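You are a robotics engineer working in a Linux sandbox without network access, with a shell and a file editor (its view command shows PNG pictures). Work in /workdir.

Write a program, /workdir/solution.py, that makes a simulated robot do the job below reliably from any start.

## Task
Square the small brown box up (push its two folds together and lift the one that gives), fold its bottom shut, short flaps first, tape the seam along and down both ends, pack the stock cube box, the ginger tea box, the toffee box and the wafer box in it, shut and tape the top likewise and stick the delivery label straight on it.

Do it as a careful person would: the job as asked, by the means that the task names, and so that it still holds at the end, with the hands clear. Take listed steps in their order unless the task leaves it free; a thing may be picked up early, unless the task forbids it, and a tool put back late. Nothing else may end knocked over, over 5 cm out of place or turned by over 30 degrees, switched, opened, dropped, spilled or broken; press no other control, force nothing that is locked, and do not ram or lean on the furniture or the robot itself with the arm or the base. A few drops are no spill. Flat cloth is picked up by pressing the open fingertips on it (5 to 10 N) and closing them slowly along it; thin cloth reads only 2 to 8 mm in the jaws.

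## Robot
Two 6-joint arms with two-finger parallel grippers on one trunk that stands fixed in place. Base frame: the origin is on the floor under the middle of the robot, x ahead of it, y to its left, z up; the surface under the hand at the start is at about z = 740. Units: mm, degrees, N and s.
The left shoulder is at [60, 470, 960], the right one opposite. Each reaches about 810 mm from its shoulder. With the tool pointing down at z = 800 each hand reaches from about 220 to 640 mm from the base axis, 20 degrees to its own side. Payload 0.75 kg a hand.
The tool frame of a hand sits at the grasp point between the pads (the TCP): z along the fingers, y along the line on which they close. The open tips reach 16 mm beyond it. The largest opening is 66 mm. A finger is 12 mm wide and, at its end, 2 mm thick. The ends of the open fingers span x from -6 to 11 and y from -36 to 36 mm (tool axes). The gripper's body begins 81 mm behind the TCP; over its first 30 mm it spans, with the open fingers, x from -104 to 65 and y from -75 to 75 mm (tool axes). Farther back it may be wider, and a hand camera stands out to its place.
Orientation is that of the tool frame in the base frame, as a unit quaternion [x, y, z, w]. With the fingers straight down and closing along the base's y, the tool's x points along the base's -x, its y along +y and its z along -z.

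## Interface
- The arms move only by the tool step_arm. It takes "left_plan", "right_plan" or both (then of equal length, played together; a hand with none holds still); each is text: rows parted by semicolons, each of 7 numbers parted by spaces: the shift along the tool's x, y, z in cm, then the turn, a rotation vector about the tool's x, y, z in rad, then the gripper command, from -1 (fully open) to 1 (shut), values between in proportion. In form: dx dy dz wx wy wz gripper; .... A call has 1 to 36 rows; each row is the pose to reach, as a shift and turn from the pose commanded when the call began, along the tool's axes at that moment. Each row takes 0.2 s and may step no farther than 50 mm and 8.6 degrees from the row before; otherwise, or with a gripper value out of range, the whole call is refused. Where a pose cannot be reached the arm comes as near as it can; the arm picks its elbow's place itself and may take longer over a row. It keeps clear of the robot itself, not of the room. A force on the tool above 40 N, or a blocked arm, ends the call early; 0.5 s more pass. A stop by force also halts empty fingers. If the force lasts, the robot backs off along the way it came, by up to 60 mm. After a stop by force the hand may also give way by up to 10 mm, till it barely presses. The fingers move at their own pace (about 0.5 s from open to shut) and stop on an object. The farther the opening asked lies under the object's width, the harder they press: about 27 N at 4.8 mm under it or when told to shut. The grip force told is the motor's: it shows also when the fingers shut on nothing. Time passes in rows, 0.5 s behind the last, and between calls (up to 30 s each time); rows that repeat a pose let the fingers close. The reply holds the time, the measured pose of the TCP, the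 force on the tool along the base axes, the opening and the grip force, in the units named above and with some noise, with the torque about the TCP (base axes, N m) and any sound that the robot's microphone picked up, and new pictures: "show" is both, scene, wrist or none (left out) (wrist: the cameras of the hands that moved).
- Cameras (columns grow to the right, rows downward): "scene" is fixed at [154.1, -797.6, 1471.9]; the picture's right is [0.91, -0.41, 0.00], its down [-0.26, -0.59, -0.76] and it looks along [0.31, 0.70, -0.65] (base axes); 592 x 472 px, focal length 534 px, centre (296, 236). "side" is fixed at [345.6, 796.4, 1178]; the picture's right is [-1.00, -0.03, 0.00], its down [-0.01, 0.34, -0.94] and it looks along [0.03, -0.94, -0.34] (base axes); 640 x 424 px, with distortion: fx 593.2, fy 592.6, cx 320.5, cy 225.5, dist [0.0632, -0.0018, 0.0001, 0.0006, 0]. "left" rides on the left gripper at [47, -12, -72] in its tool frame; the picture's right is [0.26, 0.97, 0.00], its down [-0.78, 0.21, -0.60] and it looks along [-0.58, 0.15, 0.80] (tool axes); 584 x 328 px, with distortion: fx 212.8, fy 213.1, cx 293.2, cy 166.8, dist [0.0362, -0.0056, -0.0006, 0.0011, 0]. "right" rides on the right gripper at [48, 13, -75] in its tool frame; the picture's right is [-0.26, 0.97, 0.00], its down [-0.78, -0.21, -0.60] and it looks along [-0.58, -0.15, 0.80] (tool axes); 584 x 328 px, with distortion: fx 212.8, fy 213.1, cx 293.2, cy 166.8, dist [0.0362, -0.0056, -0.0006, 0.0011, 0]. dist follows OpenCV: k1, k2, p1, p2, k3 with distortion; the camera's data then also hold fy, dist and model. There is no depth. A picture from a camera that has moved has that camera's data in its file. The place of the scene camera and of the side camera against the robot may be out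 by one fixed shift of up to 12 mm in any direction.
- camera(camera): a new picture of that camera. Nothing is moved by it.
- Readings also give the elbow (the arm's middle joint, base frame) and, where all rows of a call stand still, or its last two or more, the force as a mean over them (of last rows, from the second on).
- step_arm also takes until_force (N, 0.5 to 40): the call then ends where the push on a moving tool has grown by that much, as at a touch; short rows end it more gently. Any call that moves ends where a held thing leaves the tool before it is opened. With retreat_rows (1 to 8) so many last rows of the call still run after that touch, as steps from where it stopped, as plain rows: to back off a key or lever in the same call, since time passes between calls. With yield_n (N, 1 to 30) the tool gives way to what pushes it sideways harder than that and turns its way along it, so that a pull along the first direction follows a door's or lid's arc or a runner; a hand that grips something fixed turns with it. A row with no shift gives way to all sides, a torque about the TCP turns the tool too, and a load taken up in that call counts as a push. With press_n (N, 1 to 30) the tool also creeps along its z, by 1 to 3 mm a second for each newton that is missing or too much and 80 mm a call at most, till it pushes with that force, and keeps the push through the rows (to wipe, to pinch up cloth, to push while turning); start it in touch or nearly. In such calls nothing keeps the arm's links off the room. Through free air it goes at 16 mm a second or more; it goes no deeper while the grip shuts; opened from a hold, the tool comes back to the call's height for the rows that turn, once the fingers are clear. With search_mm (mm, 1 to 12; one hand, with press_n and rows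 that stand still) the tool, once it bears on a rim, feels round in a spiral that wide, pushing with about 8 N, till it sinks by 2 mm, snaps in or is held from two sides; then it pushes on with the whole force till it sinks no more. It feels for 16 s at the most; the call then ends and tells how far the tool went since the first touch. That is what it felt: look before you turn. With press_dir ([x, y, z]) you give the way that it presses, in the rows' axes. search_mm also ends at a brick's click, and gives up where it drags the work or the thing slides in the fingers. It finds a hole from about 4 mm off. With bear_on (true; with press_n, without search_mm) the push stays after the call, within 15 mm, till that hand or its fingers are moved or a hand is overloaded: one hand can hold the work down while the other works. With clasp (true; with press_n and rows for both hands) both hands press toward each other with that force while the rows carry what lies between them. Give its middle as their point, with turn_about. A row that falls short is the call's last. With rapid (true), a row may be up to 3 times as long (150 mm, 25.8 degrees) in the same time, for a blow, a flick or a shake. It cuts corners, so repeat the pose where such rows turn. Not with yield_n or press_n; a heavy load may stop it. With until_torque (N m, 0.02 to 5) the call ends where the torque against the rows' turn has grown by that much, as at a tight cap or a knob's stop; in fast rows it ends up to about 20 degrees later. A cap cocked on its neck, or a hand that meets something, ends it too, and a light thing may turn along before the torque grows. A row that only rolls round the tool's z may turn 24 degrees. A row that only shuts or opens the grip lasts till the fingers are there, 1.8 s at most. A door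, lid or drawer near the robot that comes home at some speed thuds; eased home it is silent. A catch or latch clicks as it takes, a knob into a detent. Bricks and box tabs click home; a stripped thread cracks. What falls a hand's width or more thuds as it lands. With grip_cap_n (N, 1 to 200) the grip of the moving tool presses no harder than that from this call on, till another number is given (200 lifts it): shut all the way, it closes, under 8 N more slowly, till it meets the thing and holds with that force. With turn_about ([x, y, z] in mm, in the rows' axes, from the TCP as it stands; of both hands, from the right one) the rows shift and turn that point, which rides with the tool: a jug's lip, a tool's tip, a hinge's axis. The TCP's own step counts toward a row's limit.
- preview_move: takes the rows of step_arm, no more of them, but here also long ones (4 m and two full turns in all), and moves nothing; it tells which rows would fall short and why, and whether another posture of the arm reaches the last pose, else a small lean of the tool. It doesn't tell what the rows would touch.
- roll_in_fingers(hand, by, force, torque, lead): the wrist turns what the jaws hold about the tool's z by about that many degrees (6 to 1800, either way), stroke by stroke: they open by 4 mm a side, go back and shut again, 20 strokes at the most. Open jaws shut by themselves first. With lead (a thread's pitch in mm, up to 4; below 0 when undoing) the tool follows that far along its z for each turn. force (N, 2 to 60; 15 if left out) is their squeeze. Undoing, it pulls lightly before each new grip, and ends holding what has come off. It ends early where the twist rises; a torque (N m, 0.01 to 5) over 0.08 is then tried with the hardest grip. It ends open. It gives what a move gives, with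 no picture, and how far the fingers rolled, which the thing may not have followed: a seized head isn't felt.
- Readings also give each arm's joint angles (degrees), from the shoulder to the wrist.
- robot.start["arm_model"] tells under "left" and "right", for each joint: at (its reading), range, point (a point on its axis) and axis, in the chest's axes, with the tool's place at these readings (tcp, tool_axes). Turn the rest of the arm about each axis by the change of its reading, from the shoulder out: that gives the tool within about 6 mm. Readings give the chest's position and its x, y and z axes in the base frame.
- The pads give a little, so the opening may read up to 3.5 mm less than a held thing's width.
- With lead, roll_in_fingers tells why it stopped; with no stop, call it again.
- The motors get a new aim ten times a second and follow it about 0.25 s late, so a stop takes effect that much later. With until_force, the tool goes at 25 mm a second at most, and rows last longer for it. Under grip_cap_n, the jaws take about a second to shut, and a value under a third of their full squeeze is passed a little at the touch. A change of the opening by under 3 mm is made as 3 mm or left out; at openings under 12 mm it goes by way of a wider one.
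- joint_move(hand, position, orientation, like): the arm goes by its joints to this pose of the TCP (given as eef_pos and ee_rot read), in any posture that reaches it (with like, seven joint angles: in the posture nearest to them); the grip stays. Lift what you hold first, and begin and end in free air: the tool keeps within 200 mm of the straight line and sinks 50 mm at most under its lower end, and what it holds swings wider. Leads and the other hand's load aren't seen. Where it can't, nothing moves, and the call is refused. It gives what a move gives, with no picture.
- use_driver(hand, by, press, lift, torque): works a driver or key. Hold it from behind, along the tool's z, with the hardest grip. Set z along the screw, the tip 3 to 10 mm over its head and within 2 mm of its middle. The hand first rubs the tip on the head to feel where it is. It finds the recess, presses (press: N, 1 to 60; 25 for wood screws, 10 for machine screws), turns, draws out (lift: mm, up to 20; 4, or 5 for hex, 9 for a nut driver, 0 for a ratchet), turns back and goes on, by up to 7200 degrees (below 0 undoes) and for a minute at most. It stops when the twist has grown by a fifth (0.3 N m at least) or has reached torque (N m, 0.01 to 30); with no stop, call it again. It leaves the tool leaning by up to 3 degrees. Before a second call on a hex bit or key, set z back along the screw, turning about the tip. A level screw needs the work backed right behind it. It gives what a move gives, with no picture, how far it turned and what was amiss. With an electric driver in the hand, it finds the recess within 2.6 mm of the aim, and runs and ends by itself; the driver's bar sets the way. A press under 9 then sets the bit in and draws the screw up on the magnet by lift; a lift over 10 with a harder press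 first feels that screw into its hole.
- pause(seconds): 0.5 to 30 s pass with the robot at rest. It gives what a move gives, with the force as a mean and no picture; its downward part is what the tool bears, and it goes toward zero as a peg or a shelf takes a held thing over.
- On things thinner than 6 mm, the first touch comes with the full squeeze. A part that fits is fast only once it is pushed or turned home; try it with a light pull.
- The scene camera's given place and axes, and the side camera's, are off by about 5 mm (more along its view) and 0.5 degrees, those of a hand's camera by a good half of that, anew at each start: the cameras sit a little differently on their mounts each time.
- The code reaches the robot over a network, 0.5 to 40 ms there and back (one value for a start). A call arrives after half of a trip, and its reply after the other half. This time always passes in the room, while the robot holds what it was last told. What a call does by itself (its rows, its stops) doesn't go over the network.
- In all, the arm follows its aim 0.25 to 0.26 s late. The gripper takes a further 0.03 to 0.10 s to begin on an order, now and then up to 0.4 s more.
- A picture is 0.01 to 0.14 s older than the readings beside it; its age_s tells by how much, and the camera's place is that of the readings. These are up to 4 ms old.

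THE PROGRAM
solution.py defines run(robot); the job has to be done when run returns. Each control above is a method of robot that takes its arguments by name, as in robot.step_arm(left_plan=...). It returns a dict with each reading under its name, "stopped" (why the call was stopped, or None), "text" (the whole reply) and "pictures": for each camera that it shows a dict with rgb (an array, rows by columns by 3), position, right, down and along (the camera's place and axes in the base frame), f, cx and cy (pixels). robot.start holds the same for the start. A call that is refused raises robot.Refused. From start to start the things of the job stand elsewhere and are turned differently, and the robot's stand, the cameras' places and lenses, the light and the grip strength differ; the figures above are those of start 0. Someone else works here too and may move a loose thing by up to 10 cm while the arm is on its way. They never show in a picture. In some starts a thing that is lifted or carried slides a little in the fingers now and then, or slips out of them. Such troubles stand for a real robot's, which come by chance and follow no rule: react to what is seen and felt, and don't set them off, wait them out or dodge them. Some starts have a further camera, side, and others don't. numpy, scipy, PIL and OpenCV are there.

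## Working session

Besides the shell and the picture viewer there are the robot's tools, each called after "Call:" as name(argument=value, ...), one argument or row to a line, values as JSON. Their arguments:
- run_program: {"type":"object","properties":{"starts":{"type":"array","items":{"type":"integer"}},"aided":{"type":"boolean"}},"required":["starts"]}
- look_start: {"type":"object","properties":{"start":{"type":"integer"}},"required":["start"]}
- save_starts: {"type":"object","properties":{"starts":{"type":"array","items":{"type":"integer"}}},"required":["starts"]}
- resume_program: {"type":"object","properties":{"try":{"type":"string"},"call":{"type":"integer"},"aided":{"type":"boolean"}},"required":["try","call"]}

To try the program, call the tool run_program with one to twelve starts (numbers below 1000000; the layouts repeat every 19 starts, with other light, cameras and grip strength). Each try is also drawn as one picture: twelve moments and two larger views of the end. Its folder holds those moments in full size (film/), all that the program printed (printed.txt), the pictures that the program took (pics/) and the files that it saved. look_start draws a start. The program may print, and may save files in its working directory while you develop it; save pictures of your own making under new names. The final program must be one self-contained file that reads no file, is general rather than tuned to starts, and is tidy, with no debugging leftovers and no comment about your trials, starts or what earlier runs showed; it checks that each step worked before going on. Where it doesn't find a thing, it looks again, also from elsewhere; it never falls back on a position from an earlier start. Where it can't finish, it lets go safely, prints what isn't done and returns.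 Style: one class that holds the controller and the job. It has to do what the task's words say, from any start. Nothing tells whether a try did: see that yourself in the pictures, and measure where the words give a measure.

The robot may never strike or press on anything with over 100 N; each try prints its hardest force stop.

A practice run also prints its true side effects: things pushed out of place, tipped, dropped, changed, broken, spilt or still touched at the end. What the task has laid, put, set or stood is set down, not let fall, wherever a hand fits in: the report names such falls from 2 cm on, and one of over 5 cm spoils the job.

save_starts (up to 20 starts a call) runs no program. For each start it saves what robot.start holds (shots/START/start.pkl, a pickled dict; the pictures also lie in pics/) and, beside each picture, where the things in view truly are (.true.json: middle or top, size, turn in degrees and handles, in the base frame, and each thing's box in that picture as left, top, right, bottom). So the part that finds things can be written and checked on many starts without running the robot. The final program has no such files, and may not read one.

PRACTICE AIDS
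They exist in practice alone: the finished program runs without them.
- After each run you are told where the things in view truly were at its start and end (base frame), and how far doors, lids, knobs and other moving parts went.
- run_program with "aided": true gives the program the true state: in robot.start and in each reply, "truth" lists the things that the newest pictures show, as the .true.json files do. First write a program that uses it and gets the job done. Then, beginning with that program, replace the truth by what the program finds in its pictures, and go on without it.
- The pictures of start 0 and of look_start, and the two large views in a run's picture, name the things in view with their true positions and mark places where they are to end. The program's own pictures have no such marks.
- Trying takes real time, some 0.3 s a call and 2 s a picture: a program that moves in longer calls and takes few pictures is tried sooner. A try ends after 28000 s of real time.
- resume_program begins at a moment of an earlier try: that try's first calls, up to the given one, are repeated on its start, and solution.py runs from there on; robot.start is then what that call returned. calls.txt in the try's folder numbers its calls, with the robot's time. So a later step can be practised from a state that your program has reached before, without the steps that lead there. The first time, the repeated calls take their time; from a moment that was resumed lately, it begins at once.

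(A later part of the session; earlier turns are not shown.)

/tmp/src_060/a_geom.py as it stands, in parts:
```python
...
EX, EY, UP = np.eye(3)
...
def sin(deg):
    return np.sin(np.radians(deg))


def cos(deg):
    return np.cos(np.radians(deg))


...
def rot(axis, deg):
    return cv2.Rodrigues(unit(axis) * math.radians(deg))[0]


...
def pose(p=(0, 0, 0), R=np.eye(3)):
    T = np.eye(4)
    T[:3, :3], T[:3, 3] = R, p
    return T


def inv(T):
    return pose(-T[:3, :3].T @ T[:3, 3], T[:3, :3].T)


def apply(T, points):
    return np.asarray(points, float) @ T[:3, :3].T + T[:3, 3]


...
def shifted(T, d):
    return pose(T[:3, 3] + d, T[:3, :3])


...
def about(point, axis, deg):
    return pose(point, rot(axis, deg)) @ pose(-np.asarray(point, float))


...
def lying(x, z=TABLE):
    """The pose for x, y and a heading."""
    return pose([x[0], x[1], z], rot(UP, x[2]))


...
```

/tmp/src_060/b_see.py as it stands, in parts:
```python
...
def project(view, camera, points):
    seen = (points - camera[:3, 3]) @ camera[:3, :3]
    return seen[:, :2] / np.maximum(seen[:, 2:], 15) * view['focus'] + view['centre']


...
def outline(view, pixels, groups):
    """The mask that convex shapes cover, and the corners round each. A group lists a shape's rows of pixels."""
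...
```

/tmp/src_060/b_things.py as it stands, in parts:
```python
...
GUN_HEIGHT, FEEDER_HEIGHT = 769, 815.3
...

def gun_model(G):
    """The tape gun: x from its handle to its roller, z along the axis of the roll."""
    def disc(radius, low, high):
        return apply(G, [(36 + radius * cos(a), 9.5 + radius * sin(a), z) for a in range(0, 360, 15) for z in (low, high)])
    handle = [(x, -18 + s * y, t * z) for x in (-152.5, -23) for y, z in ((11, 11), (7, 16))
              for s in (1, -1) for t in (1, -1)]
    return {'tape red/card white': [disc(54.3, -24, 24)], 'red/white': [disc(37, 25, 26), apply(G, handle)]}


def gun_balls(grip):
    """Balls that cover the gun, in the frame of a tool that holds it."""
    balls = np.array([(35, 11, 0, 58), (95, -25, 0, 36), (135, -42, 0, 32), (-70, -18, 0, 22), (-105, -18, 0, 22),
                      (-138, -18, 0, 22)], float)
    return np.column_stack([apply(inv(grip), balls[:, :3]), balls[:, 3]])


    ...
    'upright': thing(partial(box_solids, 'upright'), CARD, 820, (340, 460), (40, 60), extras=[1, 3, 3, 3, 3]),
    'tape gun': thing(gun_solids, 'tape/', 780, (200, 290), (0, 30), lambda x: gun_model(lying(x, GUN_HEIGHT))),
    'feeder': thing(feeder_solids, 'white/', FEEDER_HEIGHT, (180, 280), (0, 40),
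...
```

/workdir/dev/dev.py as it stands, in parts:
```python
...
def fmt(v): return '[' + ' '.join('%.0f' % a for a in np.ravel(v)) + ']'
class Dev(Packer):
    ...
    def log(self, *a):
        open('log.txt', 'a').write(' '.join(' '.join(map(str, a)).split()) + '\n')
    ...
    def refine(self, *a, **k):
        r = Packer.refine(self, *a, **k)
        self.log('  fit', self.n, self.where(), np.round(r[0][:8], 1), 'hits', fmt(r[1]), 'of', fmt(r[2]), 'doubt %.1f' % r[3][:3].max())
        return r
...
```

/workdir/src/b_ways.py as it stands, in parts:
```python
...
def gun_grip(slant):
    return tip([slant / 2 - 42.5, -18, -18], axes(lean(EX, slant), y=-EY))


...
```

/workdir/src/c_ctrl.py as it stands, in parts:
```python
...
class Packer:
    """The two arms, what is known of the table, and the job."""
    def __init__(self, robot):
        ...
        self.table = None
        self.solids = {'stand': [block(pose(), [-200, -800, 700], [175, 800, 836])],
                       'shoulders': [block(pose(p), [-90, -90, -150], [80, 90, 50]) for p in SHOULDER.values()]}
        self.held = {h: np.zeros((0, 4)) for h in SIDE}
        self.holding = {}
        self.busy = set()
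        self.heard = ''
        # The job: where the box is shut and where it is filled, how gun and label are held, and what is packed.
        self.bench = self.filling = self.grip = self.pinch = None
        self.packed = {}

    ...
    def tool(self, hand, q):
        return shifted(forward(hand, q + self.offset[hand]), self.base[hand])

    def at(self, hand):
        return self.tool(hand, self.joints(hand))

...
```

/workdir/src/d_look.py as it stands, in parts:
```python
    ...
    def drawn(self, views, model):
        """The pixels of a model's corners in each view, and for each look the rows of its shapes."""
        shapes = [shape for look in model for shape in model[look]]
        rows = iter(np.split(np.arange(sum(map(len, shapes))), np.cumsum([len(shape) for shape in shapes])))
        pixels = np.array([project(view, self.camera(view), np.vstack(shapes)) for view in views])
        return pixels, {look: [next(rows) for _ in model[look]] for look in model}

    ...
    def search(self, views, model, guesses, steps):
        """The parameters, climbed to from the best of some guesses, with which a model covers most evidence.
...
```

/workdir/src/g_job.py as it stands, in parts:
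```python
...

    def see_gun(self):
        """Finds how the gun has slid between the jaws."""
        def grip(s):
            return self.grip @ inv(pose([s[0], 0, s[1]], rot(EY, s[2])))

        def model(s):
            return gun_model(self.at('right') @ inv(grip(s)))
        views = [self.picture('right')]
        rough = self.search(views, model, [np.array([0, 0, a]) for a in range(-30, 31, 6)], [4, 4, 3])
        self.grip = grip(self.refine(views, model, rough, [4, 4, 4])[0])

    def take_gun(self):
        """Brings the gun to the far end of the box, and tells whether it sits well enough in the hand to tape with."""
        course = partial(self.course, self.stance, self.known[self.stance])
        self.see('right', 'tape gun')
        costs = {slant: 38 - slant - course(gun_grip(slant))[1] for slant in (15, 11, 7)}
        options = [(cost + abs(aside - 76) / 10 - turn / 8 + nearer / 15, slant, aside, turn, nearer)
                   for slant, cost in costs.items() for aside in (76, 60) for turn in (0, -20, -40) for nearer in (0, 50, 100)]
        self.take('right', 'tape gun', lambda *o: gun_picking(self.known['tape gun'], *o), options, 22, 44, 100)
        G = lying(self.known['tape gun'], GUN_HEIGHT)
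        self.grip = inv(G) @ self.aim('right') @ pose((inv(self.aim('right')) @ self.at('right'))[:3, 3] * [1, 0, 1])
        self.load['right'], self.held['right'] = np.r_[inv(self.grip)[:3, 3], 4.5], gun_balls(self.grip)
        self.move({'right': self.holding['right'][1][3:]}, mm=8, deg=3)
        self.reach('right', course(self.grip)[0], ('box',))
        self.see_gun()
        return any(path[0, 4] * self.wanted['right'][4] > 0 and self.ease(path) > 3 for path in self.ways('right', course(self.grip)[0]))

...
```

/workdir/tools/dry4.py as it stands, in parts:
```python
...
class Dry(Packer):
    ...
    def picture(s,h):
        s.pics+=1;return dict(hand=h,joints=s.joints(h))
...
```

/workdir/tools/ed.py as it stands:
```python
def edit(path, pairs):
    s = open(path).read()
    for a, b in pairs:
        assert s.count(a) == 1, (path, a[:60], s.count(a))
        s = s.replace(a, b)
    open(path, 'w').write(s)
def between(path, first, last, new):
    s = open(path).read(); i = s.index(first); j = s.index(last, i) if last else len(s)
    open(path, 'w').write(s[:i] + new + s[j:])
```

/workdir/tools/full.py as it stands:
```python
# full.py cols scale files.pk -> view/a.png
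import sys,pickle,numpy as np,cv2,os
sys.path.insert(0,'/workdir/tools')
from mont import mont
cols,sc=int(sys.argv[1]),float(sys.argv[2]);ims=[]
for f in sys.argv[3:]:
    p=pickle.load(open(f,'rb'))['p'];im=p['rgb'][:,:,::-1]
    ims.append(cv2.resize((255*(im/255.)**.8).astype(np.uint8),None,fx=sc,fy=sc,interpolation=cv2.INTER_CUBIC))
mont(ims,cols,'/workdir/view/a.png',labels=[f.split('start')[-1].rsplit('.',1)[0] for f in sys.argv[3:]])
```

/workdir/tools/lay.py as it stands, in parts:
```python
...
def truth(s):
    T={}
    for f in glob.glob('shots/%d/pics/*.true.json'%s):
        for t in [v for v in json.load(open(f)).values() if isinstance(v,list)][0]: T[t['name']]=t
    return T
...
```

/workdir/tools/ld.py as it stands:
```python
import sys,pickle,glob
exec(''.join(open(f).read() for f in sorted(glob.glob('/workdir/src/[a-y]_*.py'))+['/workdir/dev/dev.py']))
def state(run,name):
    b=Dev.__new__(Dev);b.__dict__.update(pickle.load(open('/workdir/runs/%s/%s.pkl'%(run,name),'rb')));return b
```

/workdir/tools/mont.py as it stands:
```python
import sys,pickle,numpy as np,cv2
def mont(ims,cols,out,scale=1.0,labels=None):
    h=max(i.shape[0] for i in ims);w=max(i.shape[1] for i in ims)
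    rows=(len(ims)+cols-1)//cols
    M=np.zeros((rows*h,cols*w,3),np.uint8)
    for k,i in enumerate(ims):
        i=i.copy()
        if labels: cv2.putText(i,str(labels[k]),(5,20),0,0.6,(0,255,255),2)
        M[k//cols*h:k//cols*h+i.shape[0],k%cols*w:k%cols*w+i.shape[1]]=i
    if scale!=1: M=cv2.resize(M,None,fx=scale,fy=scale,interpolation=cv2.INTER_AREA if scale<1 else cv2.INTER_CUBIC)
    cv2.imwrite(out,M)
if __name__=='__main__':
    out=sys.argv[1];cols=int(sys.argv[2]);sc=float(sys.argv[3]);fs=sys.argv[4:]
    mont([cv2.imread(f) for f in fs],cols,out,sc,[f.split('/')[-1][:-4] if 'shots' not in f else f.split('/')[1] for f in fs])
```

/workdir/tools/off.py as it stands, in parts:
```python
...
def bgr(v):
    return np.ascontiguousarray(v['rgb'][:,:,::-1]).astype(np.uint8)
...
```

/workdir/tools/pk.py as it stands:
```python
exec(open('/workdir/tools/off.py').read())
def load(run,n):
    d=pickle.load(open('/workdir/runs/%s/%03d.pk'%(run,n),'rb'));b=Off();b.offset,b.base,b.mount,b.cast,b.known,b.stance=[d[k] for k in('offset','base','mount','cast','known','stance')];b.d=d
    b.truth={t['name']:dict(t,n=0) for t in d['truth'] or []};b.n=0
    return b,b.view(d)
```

View /workdir/view/a.png

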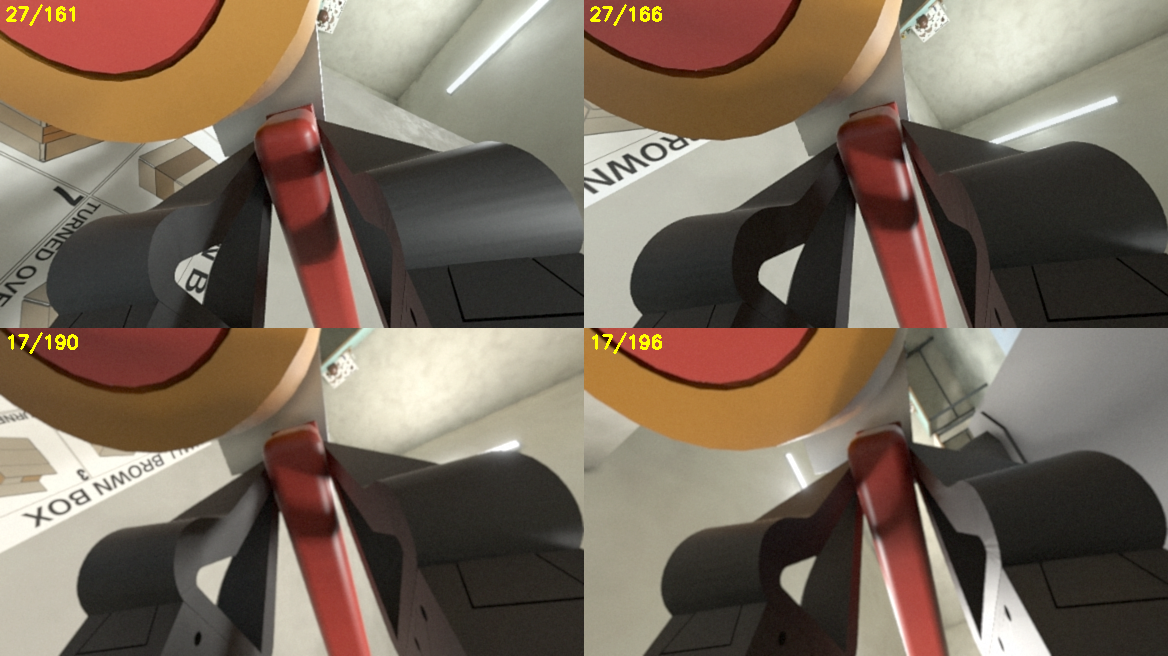

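```bash
cd /workdir; cat tools/off.py; cat > tools/gunfit.py <<'EOF'
exec(open('/workdir/tools/pk.py').read())
import sys
sys.path.insert(0,'/workdir/tools')
from mont import mont
ims=[]
for run,n in (('063_start27',161),('063_start17',196)):
    b,v=load(run,n)
    T=b.tool('right',v['joints']); g=gun_grip(11)
    def model(s): return gun_model(T@pose(s[:3],cv2.Rodrigues(np.radians(s[3:6]))[0])@inv(g))
    s,h,so,_=Packer.refine(b,[v],model,np.zeros(6),[4,3,4,2,4,3],widths=(20,10,6,3,2,2))
    print(s,h,so)
    im=cv2.resize(v['rgb'][:,:,::-1].astype(np.uint8),None,fx=1.5,fy=1.5)
    px,gr=b.drawn([v],model(s))
    for look in gr:
        for hull in outline(v,px[0],gr[look])[1]: cv2.polylines(im,[np.rint((px[0][hull]+.17)*1.5*8).astype(np.int32)],True,(0,255,0),1,cv2.LINE_AA,3)
    pal=np.array([(200,160,120),(128,128,128),(90,140,190),(0,110,200),(0,255,255),(0,200,0),(0,0,255),(255,0,0),(20,20,20),(255,255,255),(160,0,160)],np.uint8)
    ims+=[im[:,:600],cv2.resize(pal[v['colours']],None,fx=1.5,fy=1.5,interpolation=0)[:,:600]]
mont(ims,2,'/workdir/view/a.png')
EOF
python3 tools/gunfit.py
```

```text
exec(open('/workdir/tools/ld.py').read())
sys.path.insert(0,'/workdir/tools')
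from mont import mont
class Off(Packer):
    def __init__(s,st=14):
        class R: start=pickle.load(open('/workdir/shots/%d/start.pkl'%st,'rb'))
        Packer.__init__(s,R)
    def view(s,v):
        s.reading={**{h+'_joint angles':np.insert(np.degrees(v['q'][h]),2,0) for h in SIDE},**{h+'_width':v['width'][h] for h in SIDE}}
        h=v.get('hand') or v['cam'];s.call=lambda *a,**k:{'pictures':{h:v['p']}}
        w=s.picture(h);w['tag']=v.get('tag');return w
PAL=np.array([(200,150,110),(128,128,128),(70,120,170),(0,120,255),(0,255,255),(0,200,0),(0,0,255),(255,0,0),(50,50,50),(255,255,255),(60,0,60)],np.uint8)
def bgr(v):
    return np.ascontiguousarray(v['rgb'][:,:,::-1]).astype(np.uint8)
def draw(b,v,models,cls=False,k=1):
    im=cv2.resize(PAL[v['colours']] if cls else bgr(v),None,fx=k,fy=k)
    for m in models:
        px,gr=b.drawn([v],m)
        for l in gr:
            for h in outline(v,px[0],gr[l])[1]: cv2.polylines(im,[np.rint(((px[0][h]+.5)*k-.5)*8).astype(np.int32)],True,(255,0,255),1,cv2.LINE_AA,3)
    return im

def old_views(run):
    L=pickle.load(open('/workdir/runs/%s/log.pkl'%run,'rb'));out=[];r=None
    for l in L:
        if 'clock' in l['r']: r=l['r']
        if l['what']=='cam' and l['name'] in SIDE and r: out.append(dict(p=l['r']['pictures'][l['name']],hand=l['name'],q={h:np.radians(np.delete(r[h+'_joint angles'],2)) for h in SIDE},width={h:r[h+'_width'] for h in SIDE},truth=l['r'].get('truth') or []))
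    return out
[ 1.5  2.4  3.   1.3 -3.1  0.8] [60.] [102.]
[ 1.1 -1.7 -1.9  1.5 -7.2  0.9] [61.] [84.]
```

View /workdir/view/a.png

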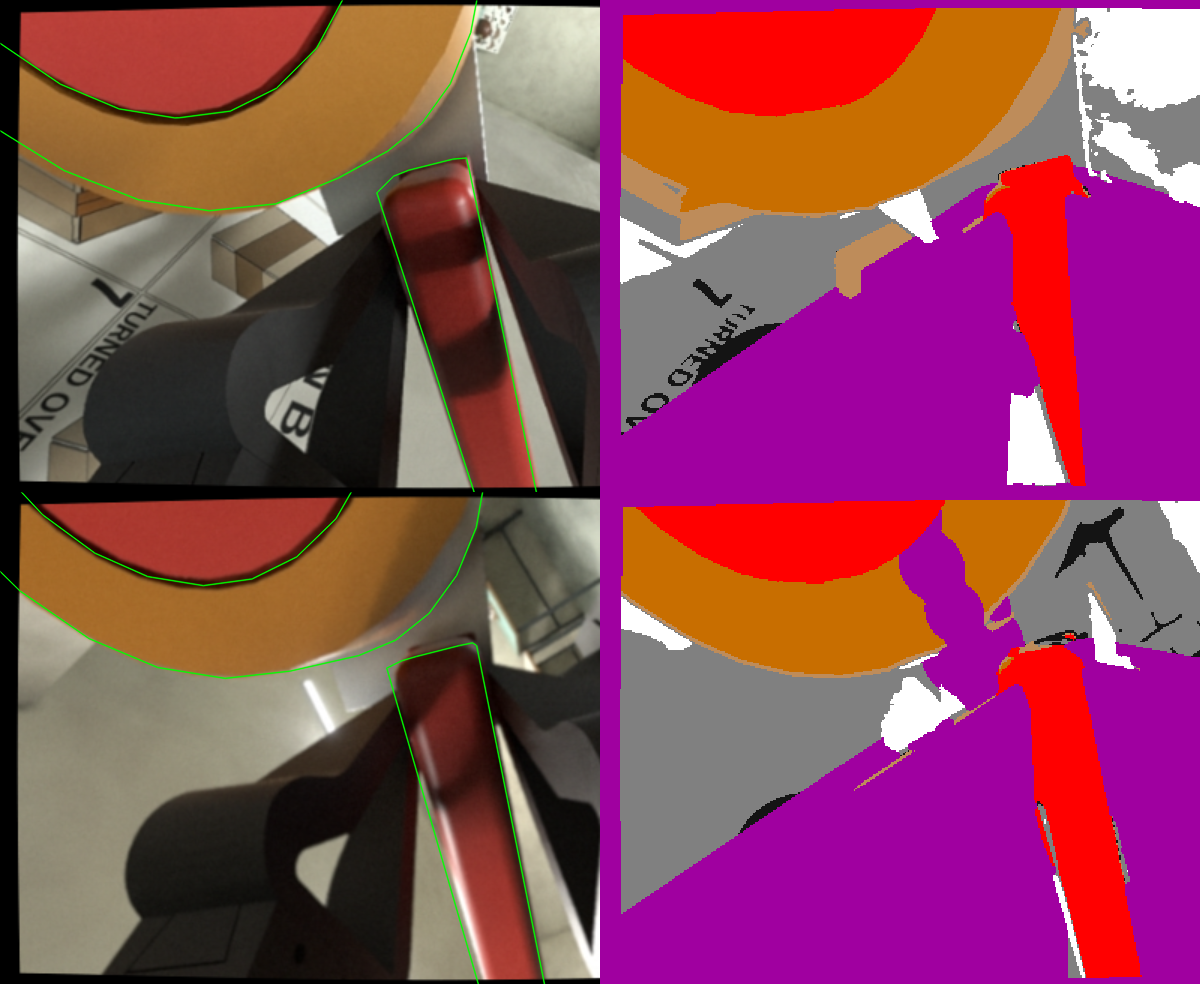

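```bash
cd /workdir && cat > /tmp/e.py <<'EOF'
exec(open('tools/ed.py').read())
between('src/g_job.py', '    def see_gun(', '    def take_gun(', '''    def follow_core(self, spread):
        """The shift and turn in the jaws that a picture shows the gun's red core to have made since the last one."""
        def slid(s):
            return shifted(about([2, 0, 4], EY, s[3]), s[:3])

        def model(s):
            return {'red/white': [apply(self.at('right') @ slid(s), self.core)]}
        views = [self.picture('right')]
        rough = self.search(views, model, [np.r_[0, 0, 0, k * spread[3]] for k in np.linspace(-3, 3, 13)], np.subtract(spread, 1).clip(0))
        slide = slid(self.refine(views, model, rough, spread, np.zeros(4), (20, 10, 5, 3))[0])
        self.core = apply(slide, self.core)
        return slide

    def see_gun(self):
        self.grip = self.grip @ inv(self.follow_core([.3, 1, .3, 8]))

''')
between('src/b_things.py', 'def gun_model(', 'def gun_balls(', '''def gun_disc(radius, low, high):
    return [(36 + radius * cos(a), 9.5 + radius * sin(a), z) for a in range(0, 360, 15) for z in (low, high)]


def gun_model(x):
    """The tape gun: x from its handle to its roller, z along the axis of the roll."""
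    handle = [(u, -18 + s * y, t * z) for u in (-152.5, -23) for y, z in ((11, 11), (7, 16)) for s in (1, -1) for t in (1, -1)]
    roll, core, handle = (apply(lying(x, GUN_HEIGHT), part) for part in (gun_disc(54.3, -24, 24), gun_disc(37, 25, 26), handle))
    return {'tape red/card white': [roll], 'red/white': [core, handle]}


''')
edit('src/b_things.py', [("lambda x: gun_model(lying(x, GUN_HEIGHT))", "gun_model")])
edit('src/c_ctrl.py', [("self.grip = self.pinch", "self.grip = self.core = self.pinch")])
edit('src/g_job.py', [("gun_balls(self.grip)\n", "gun_balls(self.grip)\n        self.core = apply(inv(self.grip), gun_disc(38, 24, 26))\n        self.follow_core([5, 5, 5, .01])\n")])
EOF
python3 /tmp/e.py; cat > tools/gunfit.py <<'EOF'
exec(open('/workdir/tools/pk.py').read())
import re
for run in sys.argv[1:]:
    L=[(int(l.split()[1]),'take_gun' in l) for l in open('/workdir/runs/%s/log.txt'%run) if 'see_gun' in l and l.startswith('fit')]
    out=''
    for n,first in L:
        b,v=load(run,n); b.picture=lambda h:v
        hh=[]
        def ref(*a,**k):
            r=Packer.refine(b,*a,**k);hh.append(r);return r
        b.refine=ref
        if first: b.core=apply(inv(gun_grip(11)),gun_disc(38,24,26)); b.follow_core([5,5,5,.01])
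        else: b.core=core; b.follow_core([.3,1,.3,8])
        core=b.core; out+=('\n' if first else ' ')+'%d %s %d/%d'%(n,np.round(hh[0][0],1),hh[0][1][0],hh[0][2][0])
    print(run,out)
EOF
python3 tools/gunfit.py 063_start7 063_start27 063_start17 | tr -s ' '
```

```text
063_start7 
131 [-1. -1.8 12.9 -0. ] 39/45 136 [ 1.4 -3.2 -0.2 -1.7] 28/43 142 [ 0.7 0.8 -0. -0.3] 27/38
186 [ 8. 2.2 9.6 -0. ] 20/26 191 [ 0.1 0.2 0. -6.6] 7/18 197 [ 0.1 0.4 -0. -2.7] 1/17
240 [ 4.3 -0.1 0.8 0. ] 24/33 245 [ 0.3 -0.2 -0.1 -7.4] 6/31 251 [0. 0. 0. 0.] 0/31
063_start27 
161 [ 3.9 3.2 6.1 -0. ] 38/46 166 [ 0.3 -1.8 -0.1 -1.5] 33/45 172 [ 0.3 0.1 -0.1 0.1] 30/36
216 [ 3.8 3.4 6.3 -0. ] 40/46 221 [ 0.3 -1.6 -0.1 -1.3] 35/45 227 [ 0.3 0.1 -0.1 0.4] 28/37
272 [ 3.9 3.5 4.5 -0. ] 35/44 277 [ 0.4 -1.1 -0.1 -2. ] 34/43 283 [ 0.2 -0.1 -0. 0.2] 26/34
063_start17 
185 [ 4.4 -0.2 5.9 -0. ] 39/46 190 [ 0.1 -1.3 -0. 0.6] 32/46 196 [ 0.1 0.4 -0. -0.7] 35/37
271 [ 5.2 0. 7.1 -0. ] 39/42 276 [-0. 0. 0. 0.1] 34/42 282 [-0.1 -0.3 0. 0.4] 33/35
```

```bash
cd /workdir && cat > /tmp/e.py <<'EOF'
exec(open('tools/ed.py').read())
between('src/g_job.py', '    def follow_core(', '    def take_gun(', '''    def follow_core(self, spread):
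        """How the gun has slid in the jaws since the last picture, told by its red core; prying them is left out."""
        def slid(s):
            return shifted(about([2, 0, 4], EY, s[3]), s[:3])

        def pried(s):
            return apply(about([2, 0, 4], UP, s[4]) @ slid(s), self.core)

        def model(s):
            return {'red/white': [apply(self.at('right'), pried(s))]}
        views = [self.picture('right')]
        guesses = [np.r_[0, 0, 0, k * spread[3], 0] for k in np.linspace(-3, 3, 13)]
        rough = self.search(views, model, guesses, np.floor(spread))
        s, hits, _, _ = self.refine(views, model, rough, spread, np.zeros(5), (20, 10, 5, 3))
        s *= hits[0] > 12
        self.core = pried(s)
        return slid(s)

    def see_gun(self):
        self.grip = self.grip @ inv(self.follow_core([.3, .01, .3, 8, 2]))

''')
edit('src/g_job.py', [("[5, 5, 5, .01]", "[5, 5, 5, .01, .01]")])
EOF
python3 /tmp/e.py; sed -i 's/\[5,5,5,.01\]/[5,5,5,.01,.01]/; s/\[.3,1,.3,8\]/[.3,.01,.3,8,2]/; s/hh.append(r)/hh.append((r[0].copy(),*r[1:]))/' tools/gunfit.py; python3 tools/gunfit.py 063_start7 063_start27 063_start17 | tr -s ' '; python3 tools/full.py 3 .65 runs/063_start7/{131,186,191,240,245,251}.pk; ./lt 063_start7 180 260 'travel|fit|put|take|SAW|HUE|shut|let_go|TROU|L \[' | cut -c1-100
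```

```text
063_start7 
131 [-1.1 -1.9 13.1 -0. -0. ] 38/45 136 [ 0.1 -0. -0. 4.3 1.9] 15/44 142 [ 0.4 -0. -0.1 2.5 2.3] 20/38
186 [ 8. 2.3 9.6 -0. -0. ] 20/26 191 [ 0.3 -0. -0.1 1.3 2.3] 5/18 197 [ 0.1 0. -0. -6.4 1.2] 5/17
240 [ 4.3 -0.1 0.8 0. -0. ] 24/33 245 [ 0.5 -0. -0.2 -1.1 3.1] 10/33 251 [0. 0. 0. 0. 0.] 0/32
063_start27 
161 [ 3.9 3.2 6.1 -0. -0. ] 38/46 166 [ 0.8 -0. -0.2 -1.9 -1.4] 37/46 172 [ 0.4 -0. -0.1 1.6 1. ] 27/36
216 [ 3.8 3.4 6.3 -0. -0. ] 40/46 221 [ 0.6 -0. -0.1 -1.7 -1.3] 35/46 227 [ 0.5 -0. -0.1 1.9 1.2] 29/36
272 [ 3.9 3.5 4.5 -0. 0. ] 35/44 277 [ 0.7 -0. -0.1 -2.2 -0.9] 36/44 283 [ 0.4 -0. -0.1 1.4 0.7] 24/35
063_start17 
185 [ 4.4 -0.2 5.9 -0. -0. ] 39/46 190 [ 0.3 -0. -0.1 -0.4 -1.3] 35/45 196 [ 0.1 -0. -0.1 -0.1 0.5] 35/38
271 [ 5.2 0. 7.1 -0. -0. ] 39/42 276 [-0.1 0. 0. 0.1 -0. ] 33/42 282 [-0. -0. -0. -0.5 -0.8] 29/34
187 e[-1 1 -4] w21.8 142 t90 [132 -6 13] fk [134 -1 10] box [3 -4 0]
188 e[5 -9 -6] w23.1 135 t91 [129 -12 -9] fk [122 -4 4] < r
189 e[4 -6 -8] w23.8 133 t91 [128 -12 23] fk [118 -3 42]
190 e[1 0 -9] w21.8 112 t92 [105 -2 69] fk [106 -2 72]
192 e[1 2 4] w21.8 105 t90 [44 -5 66] fk [51 5 63] < snap, rr
194 e[2 0 4] w21.8 105 t90 [-99 -6 67] fk [-91 3 63] < rrrr
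195 e[1 1 -5] w22.1 59 t105 [-140 -2 57] fk [-131 0 59]
196 e[1 0 -3] w22.1 19 t90 [-133 -8 45] fk [-129 0 55]
198 e[-5 1 -4] w22.4 22 t92 [-125 -4 34] fk [-117 1 49]
199 e[-3 1 -1] w23.4 25 t93 [-125 -4 -9] fk [-110 2 15]
200 e[-4 3 0] w23.8 60 t96 [-132 -7 0] fk [-100 3 14] < snap
201 e[1 1 -7] w23.8 66 t95 [-185 -12 30] fk [-153 0 42]
241 e[0 0 -4] w21.8 142 t89 [133 -9 15] fk [135 0 10] box [0 -5 0]
242 e[6 -9 -6] w22.8 136 t90 [125 -14 -4] fk [121 -4 5] < r
243 e[3 -5 -7] w23.4 133 t90 [126 -12 25] fk [117 -2 42]
244 e[1 1 -8] w21.8 112 t93 [102 1 71] fk [105 -1 73]
246 e[1 0 4] w21.8 104 t90 [46 -6 66] fk [52 3 63] < snap, rr
248 e[1 1 4] w21.8 104 t90 [-98 -5 66] fk [-93 4 63] < rrrr
249 e[1 0 -5] w21.8 57 t99 [-137 -5 55] fk [-130 -1 58]
250 e[2 0 -3] w22.1 19 t92 [-130 1 44] fk [-129 0 55]
252 e[-4 2 -3] w23.1 24 t92 [-129 -18 30] fk [-116 2 49]
253 e[-2 1 0] w24.1 28 t92 [-129 -26 -15] fk [-109 2 16]
254 e[-7 3 1] w25.1 60 t91 [-137 -29 -2] fk [-94 5 20] < snap
255 e[2 0 -5] w24.8 68 t91 [-189 -24 30] fk [-151 0 44]
```

View /workdir/view/a.png

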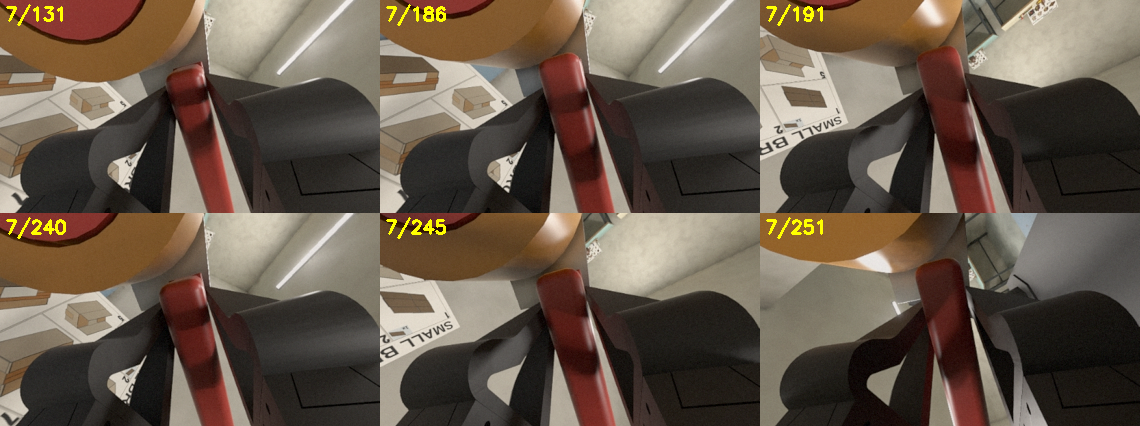

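```bash
cd /workdir && cat > tools/gunfit.py <<'EOF'
exec(open('/workdir/tools/pk.py').read())
import re,glob
def parts(p):
    handle = [(u, -18 + s * y, t * z) for u in (-152.5, p[4]) for y, z in ((11, 11), (7, 16)) for s in (1, -1) for t in (1, -1)]
    return gun_disc(p[0], -24, p[1]), gun_disc(p[2], 24, p[3]), handle
def gm(G,p):
    r,c,h=(apply(G,a) for a in parts(p)); return {'tape red/card white': [r], 'red/white': [c,h]}
def data():
    D=[]
    for d in sorted(glob.glob('/workdir/runs/0[56]*')):
        if not os.path.exists(d+'/log.txt'): continue
        run=os.path.basename(d)
        for l in open(d+'/log.txt'):
            if l.startswith('fit') and ('see_gun' in l or 'gun_in_hand' in l):
                n=int(l.split()[1]); first='take_gun' in l or 'gun_in_hand' in l
                try: b,v=load(run,n)
                except Exception: continue
                if GUN not in b.truth: continue
                T=b.tool('right',v['joints']); t=b.truth[GUN]; h=np.array(t['handles'],float).ravel()[:3]-t['centre']
                from scipy.optimize import least_squares
                def res(a):
                    R=T[:3,:3]@rot(UP,a[1])@rot(EY,a[0])@inv(gun_grip(11))[:3,:3]
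                    return np.r_[(R@[-88,-18,0]-h)/.5,(math.degrees(math.acos(R[2,2]))-t['tilt'])/.3]
                a=least_squares(res,[0,0]).x
                c=apply(inv(T),t['centre'])-apply(about([2,0,4],UP,a[1])@about([2,0,4],EY,a[0]),inv(gun_grip(11))[:3,3])
                D.append((run[:3]+run[9:],n,first,b,v,T,a,c))
    return D
def fit(b,v,T,p,x0,spread):
    def model(s): return gm(T@shifted(about([2,0,4],UP,s[4])@about([2,0,4],EY,s[3]),s[:3])@inv(gun_grip(11)),p)
    r=b.search([v],model,[x0+[0,0,0,a,0] for a in range(-30,31,6)],np.floor(np.minimum(spread,3)))
    return Packer.refine(b,[v],model,r,spread,x0,(10,6,3,2))
if __name__=='__main__':
    D=data(); p=[54.3,24,38,27,-23]
    for run,n,first,b,v,T,a,c in D:
        s,h,so,_=fit(b,v,T,p,np.zeros(5),[6,3,6,10,2]) if first else fit(b,v,T,p,s,[4,.01,.05,8,2])
        print(run,n,'*' if first else ' ',np.round(s,1),'%d/%d'%(h[0],so[0]),'true',fmt(c),np.round(a,1),'err %.1f'%(s[3]-a[0]))
EOF
python3 tools/gunfit.py | tr -s ' '
```

```text
05210 120 * [ 2.1 1.5 -5.1 -1.1 1.9] 46/98 true [-5 2 -3] [-3.7 1.7] err 2.5
05210 125 * [ 1.1 -0.4 -1.7 -4. -0.7] 39/60 true [3 -0 -8] [-2.6 1.3] err -1.4
0524 121 * [ 4.7 0.5 -0.1 1.2 2.1] 49/103 true [-11 2 -5] [-3.9 1. ] err 5.2
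0524 126 * [ 3.1 0.7 -1.6 -6.9 -0.5] 46/83 true [4 5 -9] [-5. 1.6] err -1.9
0525 121 * [ 2.7 2. -2.1 0.2 -0.8] 52/102 true [-2 4 -1] [0.1 0.5] err 0.1
0525 126 * [ 1.4 2.4 -2.3 -7.4 -1.2] 51/80 true [4 -3 -4] [-3.6 1.3] err -3.8
0530 142 * [ 4.5 -1.6 2.6 -8.4 2.1] 33/72 true [-0 -1 6] [-13.1 1.2] err 4.7
0531 124 * [ 0.1 -1.2 3.5 -3.9 -0.9] 51/72 true [-3 1 5] [-2.4 0.8] err -1.5
05312 125 * [ 2.5 0.4 -2.8 -19.2 2.3] 38/73 true [6 -1 -11] [-22.6 1.3] err 3.4
0535 126 * [ 2.2 1.2 0.3 -1.4 0. ] 54/76 true [3 -1 -5] [-1.6 0.9] err 0.2
0540 142 * [ 3.5 -0.3 0.3 -9.5 1.3] 27/74 true [1 -3 5] [-11.5 2. ] err 2.0
0540 430 * [ 2.7 2. -4.5 -2.9 2. ] 33/75 true [-0 -3 5] [-4.9 1.2] err 2.0
0541 126 * [ 0.2 -2.2 3.7 -4.9 -1. ] 50/76 true [-2 0 5] [-3.8 0.8] err -1.1
0545 124 * [11.4 1.5 0.4 -5.4 0.6] 37/78 true [12 -2 -5] [-8.4 1.2] err 3.0
0545 370 * [ 0. 1.6 -2.4 -8.7 -1.4] 54/83 true [2 -2 -8] [-5.1 1.4] err -3.6
0551 126 * [ 2.9 -0.7 1.3 -4.7 -0.2] 42/78 true [1 1 5] [-3.9 0.7] err -0.8
0581 152 * [ 3.5 -5.9 -0.8 -4. 1.9] 33/97 true [3 1 1] [-4.3 1.1] err 0.3
0581 182 * [ -3.8 -2.8 -13.2 -28.1 1. ] 38/87 true [-7 1 -2] [-20.5 1. ] err -7.6
0581 212 * [ -0.6 -1.4 -1.9 -20.7 2. ] 31/81 true [-3 1 2] [-22.8 0.7] err 2.2
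0591 128 * [ 5. 3.8 -3.3 0.5 1.3] 46/94 true [-0 3 4] [-1. 0.6] err 1.4
0591 389 * [ 6. 3.7 -3.5 -2.3 1.7] 52/100 true [1 2 3] [-4.5 1. ] err 2.2
06027 157 * [ 4.6 4.3 -2.6 -10.6 -0.1] 49/117 true [0 -3 -6] [-7.7 0.9] err -2.8
06027 199 * [ 1.6 1.7 2. -5.5 -0.4] 59/110 true [-1 -4 -6] [-3.8 1.8] err -1.6
06027 252 * [ 4.3 4.7 -4. -1.8 2.4] 45/93 true [-0 -4 -8] [-5.4 2. ] err 3.6
06030 142 * [ 3.7 2.5 -5.2 4.1 3.2] 47/91 true [3 9 4] [0.5 1.5] err 3.6
06030 195 * [ 4.2 2.5 -5.3 3.7 2.9] 56/96 true [2 9 5] [-0.4 1.1] err 4.1
06030 249 * [ 4.3 1.3 -2.8 4.9 1.7] 43/97 true [2 9 6] [3.8 1.3] err 1.1
0607 136 * [ 6. -0.8 -1.8 -28.5 1.3] 41/81 true [6 0 -12] [-35.4 0.8] err 6.9
0607 159 * [ 6.9 -0.9 2. -19.5 1.4] 31/68 true [5 -0 -10] [-28.2 0.9] err 8.7
0607 192 * [ 4.8 -0.8 -2.3 -34.3 1.5] 56/90 true [5 0 -11] [-39.2 1.3] err 4.9
0627 129 * [-1.5 1.1 -4.4 -4.7 1.5] 57/89 true [-4 1 -11] [-7.4 1.6] err 2.7
0627 186 * [ -0.1 1.2 -3.2 -11.7 0.6] 45/106 true [-1 0 -9] [-11. 0.9] err -0.8
06317 185 * [ 2.4 0.1 0.9 -6.4 -0.5] 64/116 true [-3 5 9] [-4.2 1.2] err -2.2
06317 190 [ 2.9 0.1 0.9 -6. -1.6] 61/104 true [-4 4 8] [-4.4 -0.4] err -1.6
06317 196 [ 3. 0.1 0.9 -5.6 -0.8] 38/104 true [-3 -1 3] [-4.5 1.6] err -1.2
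06317 271 * [ 2.9 0.7 0.2 -7.2 -0.3] 64/123 true [-3 5 11] [-4.5 0.6] err -2.7
06317 276 [ 2.9 0.7 0.2 -7.3 -0.4] 55/95 true [-4 5 9] [-4.6 1. ] err -2.7
06317 282 [ 2.9 0.7 0.2 -7.2 -0.8] 38/96 true [-2 -2 4] [-4.9 1.1] err -2.3
06327 161 * [ 2. 3.1 2.1 -5.6 -0.3] 63/119 true [-2 -1 -4] [-4.4 0.9] err -1.3
06327 166 [ 3.1 3.1 2.1 -6.2 -1.2] 69/115 true [-1 -1 -3] [-4.6 0.2] err -1.6
06327 172 [ 3.9 3.1 2.1 -1.8 1.4] 32/101 true [0 0 -2] [-3.8 1.7] err 2.0
06327 216 * [ 1.8 3. 2.3 -5.8 -0.3] 73/128 true [-3 -1 -4] [-4.2 1.7] err -1.6
06327 221 [ 2.8 3. 2.3 -6.2 -1.1] 68/114 true [-1 -1 -3] [-4.4 0.6] err -1.9
06327 227 [ 3.2 3. 2.3 -4.8 -0.2] 31/117 true [-0 -0 -1] [-4. 1.7] err -0.8
06327 272 * [ 2.1 3.3 0.3 -5.6 -0.2] 51/109 true [-2 -2 -5] [-3.9 1.1] err -1.7
06327 277 [ 2.9 3.3 0.3 -7.4 -1. ] 63/115 true [-1 -2 -5] [-5.6 0.4] err -1.8
06327 283 [ 3.5 3.3 0.3 -2.4 2. ] 34/101 true [-0 -0 -3] [-5.2 1.5] err 2.8
06330 187 * [ 2.8 2.2 -4.9 3.4 3.3] 46/83 true [1 7 5] [-0.4 2.3] err 3.9
06330 192 [ 3.3 2.2 -4.9 3.7 0.9] 51/114 true [-0 8 4] [ 0.2 -0.5] err 3.5
06330 198 [ 2.2 2.2 -4.9 -1. -0.5] 39/113 true [-3 2 -4] [-0.3 1.4] err -0.7
06335 142 * [ 5. 0.5 0.6 -5.2 1.9] 39/92 true [2 -8 1] [-8.8 1.9] err 3.6
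0637 131 * [-2.6 -0.9 8.2 -5.5 -0.7] 60/115 true [-1 0 -1] [-4.2 1.1] err -1.3
0637 136 [ 0.2 -0.9 8.1 -4. -1.3] 49/96 true [1 -0 -1] [-3.5 0.1] err -0.4
0637 142 [ 0.1 -0.9 8.1 -3.6 -0.3] 40/102 true [-0 2 0] [-1.8 1.4] err -1.9
0637 186 * [ 4.4 -0.8 2.4 -7.6 1.8] 36/90 true [5 -1 -8] [-14.6 1.1] err 7.0
0637 191 [ 6.5 -0.8 2.4 -9.5 1.3] 33/84 true [9 -0 -6] [-16.8 -0.3] err 7.3
0637 197 [ 6.3 -0.8 2.4 -9.4 3.1] 36/60 true [8 2 -3] [-13.5 2.6] err 4.1
0637 240 * [ 2.6 2.4 -8.4 -2.2 2.1] 47/85 true [4 0 -12] [-5.4 1.2] err 3.1
0637 245 [ 4.4 2.4 -8.4 -11.2 -0. ] 35/87 true [6 -0 -12] [-10. 0.8] err -1.2
0637 251 [ 8.2 2.4 -8.4 -13. 2.2] 23/61 true [10 2 -8] [-10.7 3. ] err -2.2
```

```bash
cd /workdir && cat > tools/gunfit2.py <<'EOF'
__name__='x'
exec(open('/workdir/tools/gunfit.py').read())
from scipy.optimize import least_squares
try: D=pickle.load(open('/tmp/gunD.pkl','rb'))
except Exception:
    D=[(run,n,first,b.mount['right'],{k:v[k] for k in('rgb','colours','focus','centre')},a,c) for run,n,first,b,v,T,a,c in data()]; pickle.dump(D,open('/tmp/gunD.pkl','wb'))
ims=[]
for d in [D[i] for i in (0,4,6,9,14,19,24,27,30,44,47,50)]:
    v=d[4]; g=np.log(cv2.GaussianBlur(v['rgb'],(0,0),1)+12)
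    m=np.sqrt((cv2.Sobel(g,cv2.CV_32F,1,0)**2+cv2.Sobel(g,cv2.CV_32F,0,1)**2).sum(-1))
    ims+=[bgr(v)[:180,:380],cv2.cvtColor(np.clip(m*250,0,255).astype(np.uint8),cv2.COLOR_GRAY2BGR)[:180,:380]]
mont([cv2.resize(i,None,fx=.75,fy=.75,interpolation=cv2.INTER_AREA) for i in ims],4,'/workdir/view/a.png')
EOF
python3 tools/gunfit2.py
```

```text
(no output)
```

View /workdir/view/a.png

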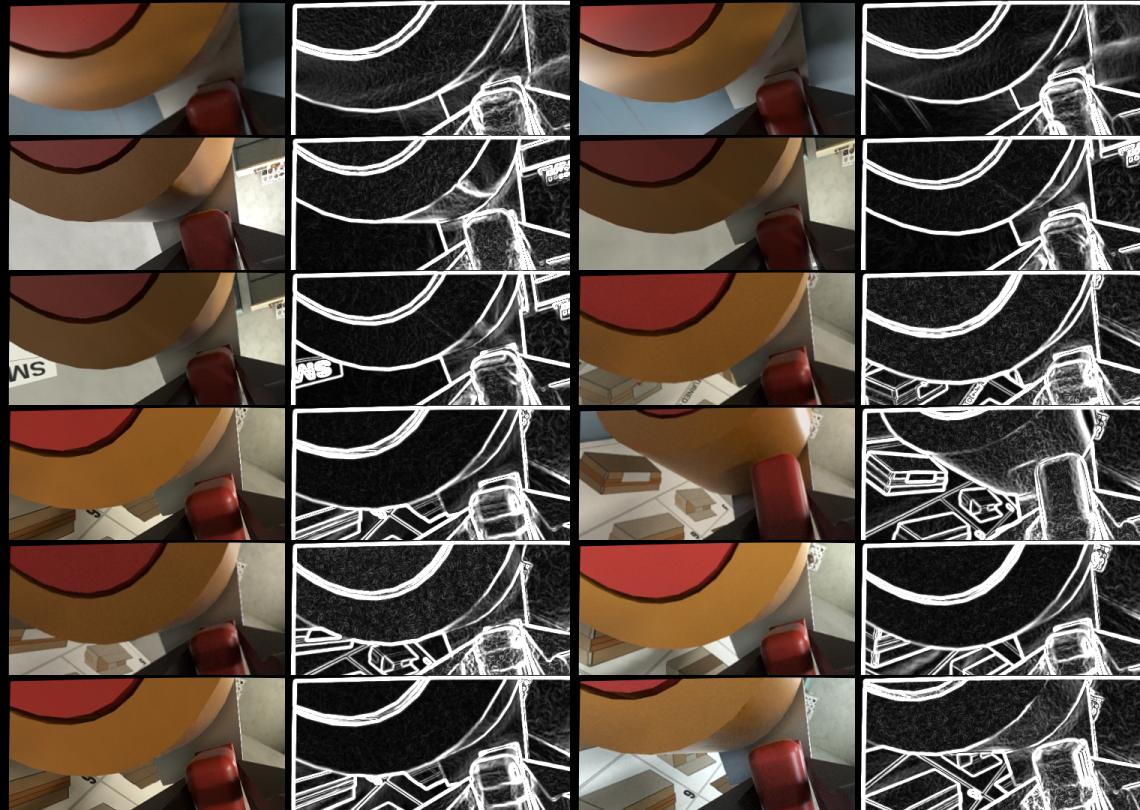

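```bash
cd /workdir && cat > tools/gunfit3.py <<'EOF'
exec(open('/workdir/tools/pk.py').read())
from scipy.optimize import minimize
D=pickle.load(open('/tmp/gunD.pkl','rb'))
G0=inv(gun_grip(11))
def slid(s): return shifted(about([2,0,4],UP,s[4])@about([2,0,4],EY,s[3]),s[:3])
def wires(p):
    R1,R2,Z2,cy,Y1,Y2,X1,ZP=p
    a=np.arange(110,260,3.)
    C=[np.column_stack([36+r*cos(a),cy+r*sin(a),z+0*a]) for r,z in((R1,24),(R2,24),(R2,Z2))]
    a=np.arange(195,240,3.);C+=[np.column_stack([36+R1*cos(a),cy+R1*sin(a),-24+0*a])]
    return np.vstack(C+[np.linspace([-10,Y1,ZP],[45,Y1,ZP],20),np.linspace([X1,Y2,ZP],[X1+18,Y2,ZP],10),np.linspace([X1,Y2,ZP],[X1,Y2-18,ZP],16)])
def emap(v):
    g=(np.log(cv2.GaussianBlur(v['rgb'],(0,0),1)+12)*1000)
    e=cv2.Canny(*[cv2.Sobel(g,cv2.CV_32F,*k).astype(np.int16) for k in((1,0),(0,1))],70,150,L2gradient=True)
    return cv2.distanceTransform(255-e,cv2.DIST_L2,cv2.DIST_MASK_PRECISE)
E=[emap(d[4]) for d in D]
def cost(s,i,W,w):
    d=D[i];px=project(d[4],d[3],apply(slid(s)@G0,W))
    r=map_coordinates(E[i],px.T[::-1],order=1,cval=1.3*w)
    return -np.exp(-(r/w)**2).sum()+((s/np.array([6,3,6,20,2]))**2).sum()
def fit(i,W,starts,ws=(8,4,2)):
    out=[]
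    for s in starts:
        for w in ws:
            r=minimize(cost,s,(i,W,w),method='BFGS',options=dict(eps=.03,maxiter=25));s=r.x
        out.append((r.fun,s))
    return min(out,key=lambda r:r[0])
if len(sys.argv)>1 and sys.argv[1]=='bp':
    d=[d for d in D if d[:2]==('06327',161)][0];C=inv(slid([2,3.1,2.1,-5.6,-.3])@G0)@d[3]
    im=cv2.resize(bgr(d[4])[:200,150:380],None,fx=3,fy=3);e=cv2.resize((emap(d[4])[:200,150:380]==0).astype(np.uint8),None,fx=3,fy=3,interpolation=0);im2=im.copy();im2[e>0]=255
    for x in range(-50,60,10):
        for y in range(-40,30,10):
            q=(project(d[4],C,np.array([[x,y,-25.]]))[0]-[150,0])*3+1;cv2.circle(im,tuple(int(a) for a in q),2 if x and y else 4,(0,255,0),-1)
    mont([im,im2],2,'/workdir/view/a.png')
EOF
python3 tools/gunfit3.py bp
```

```text
(no output)
```

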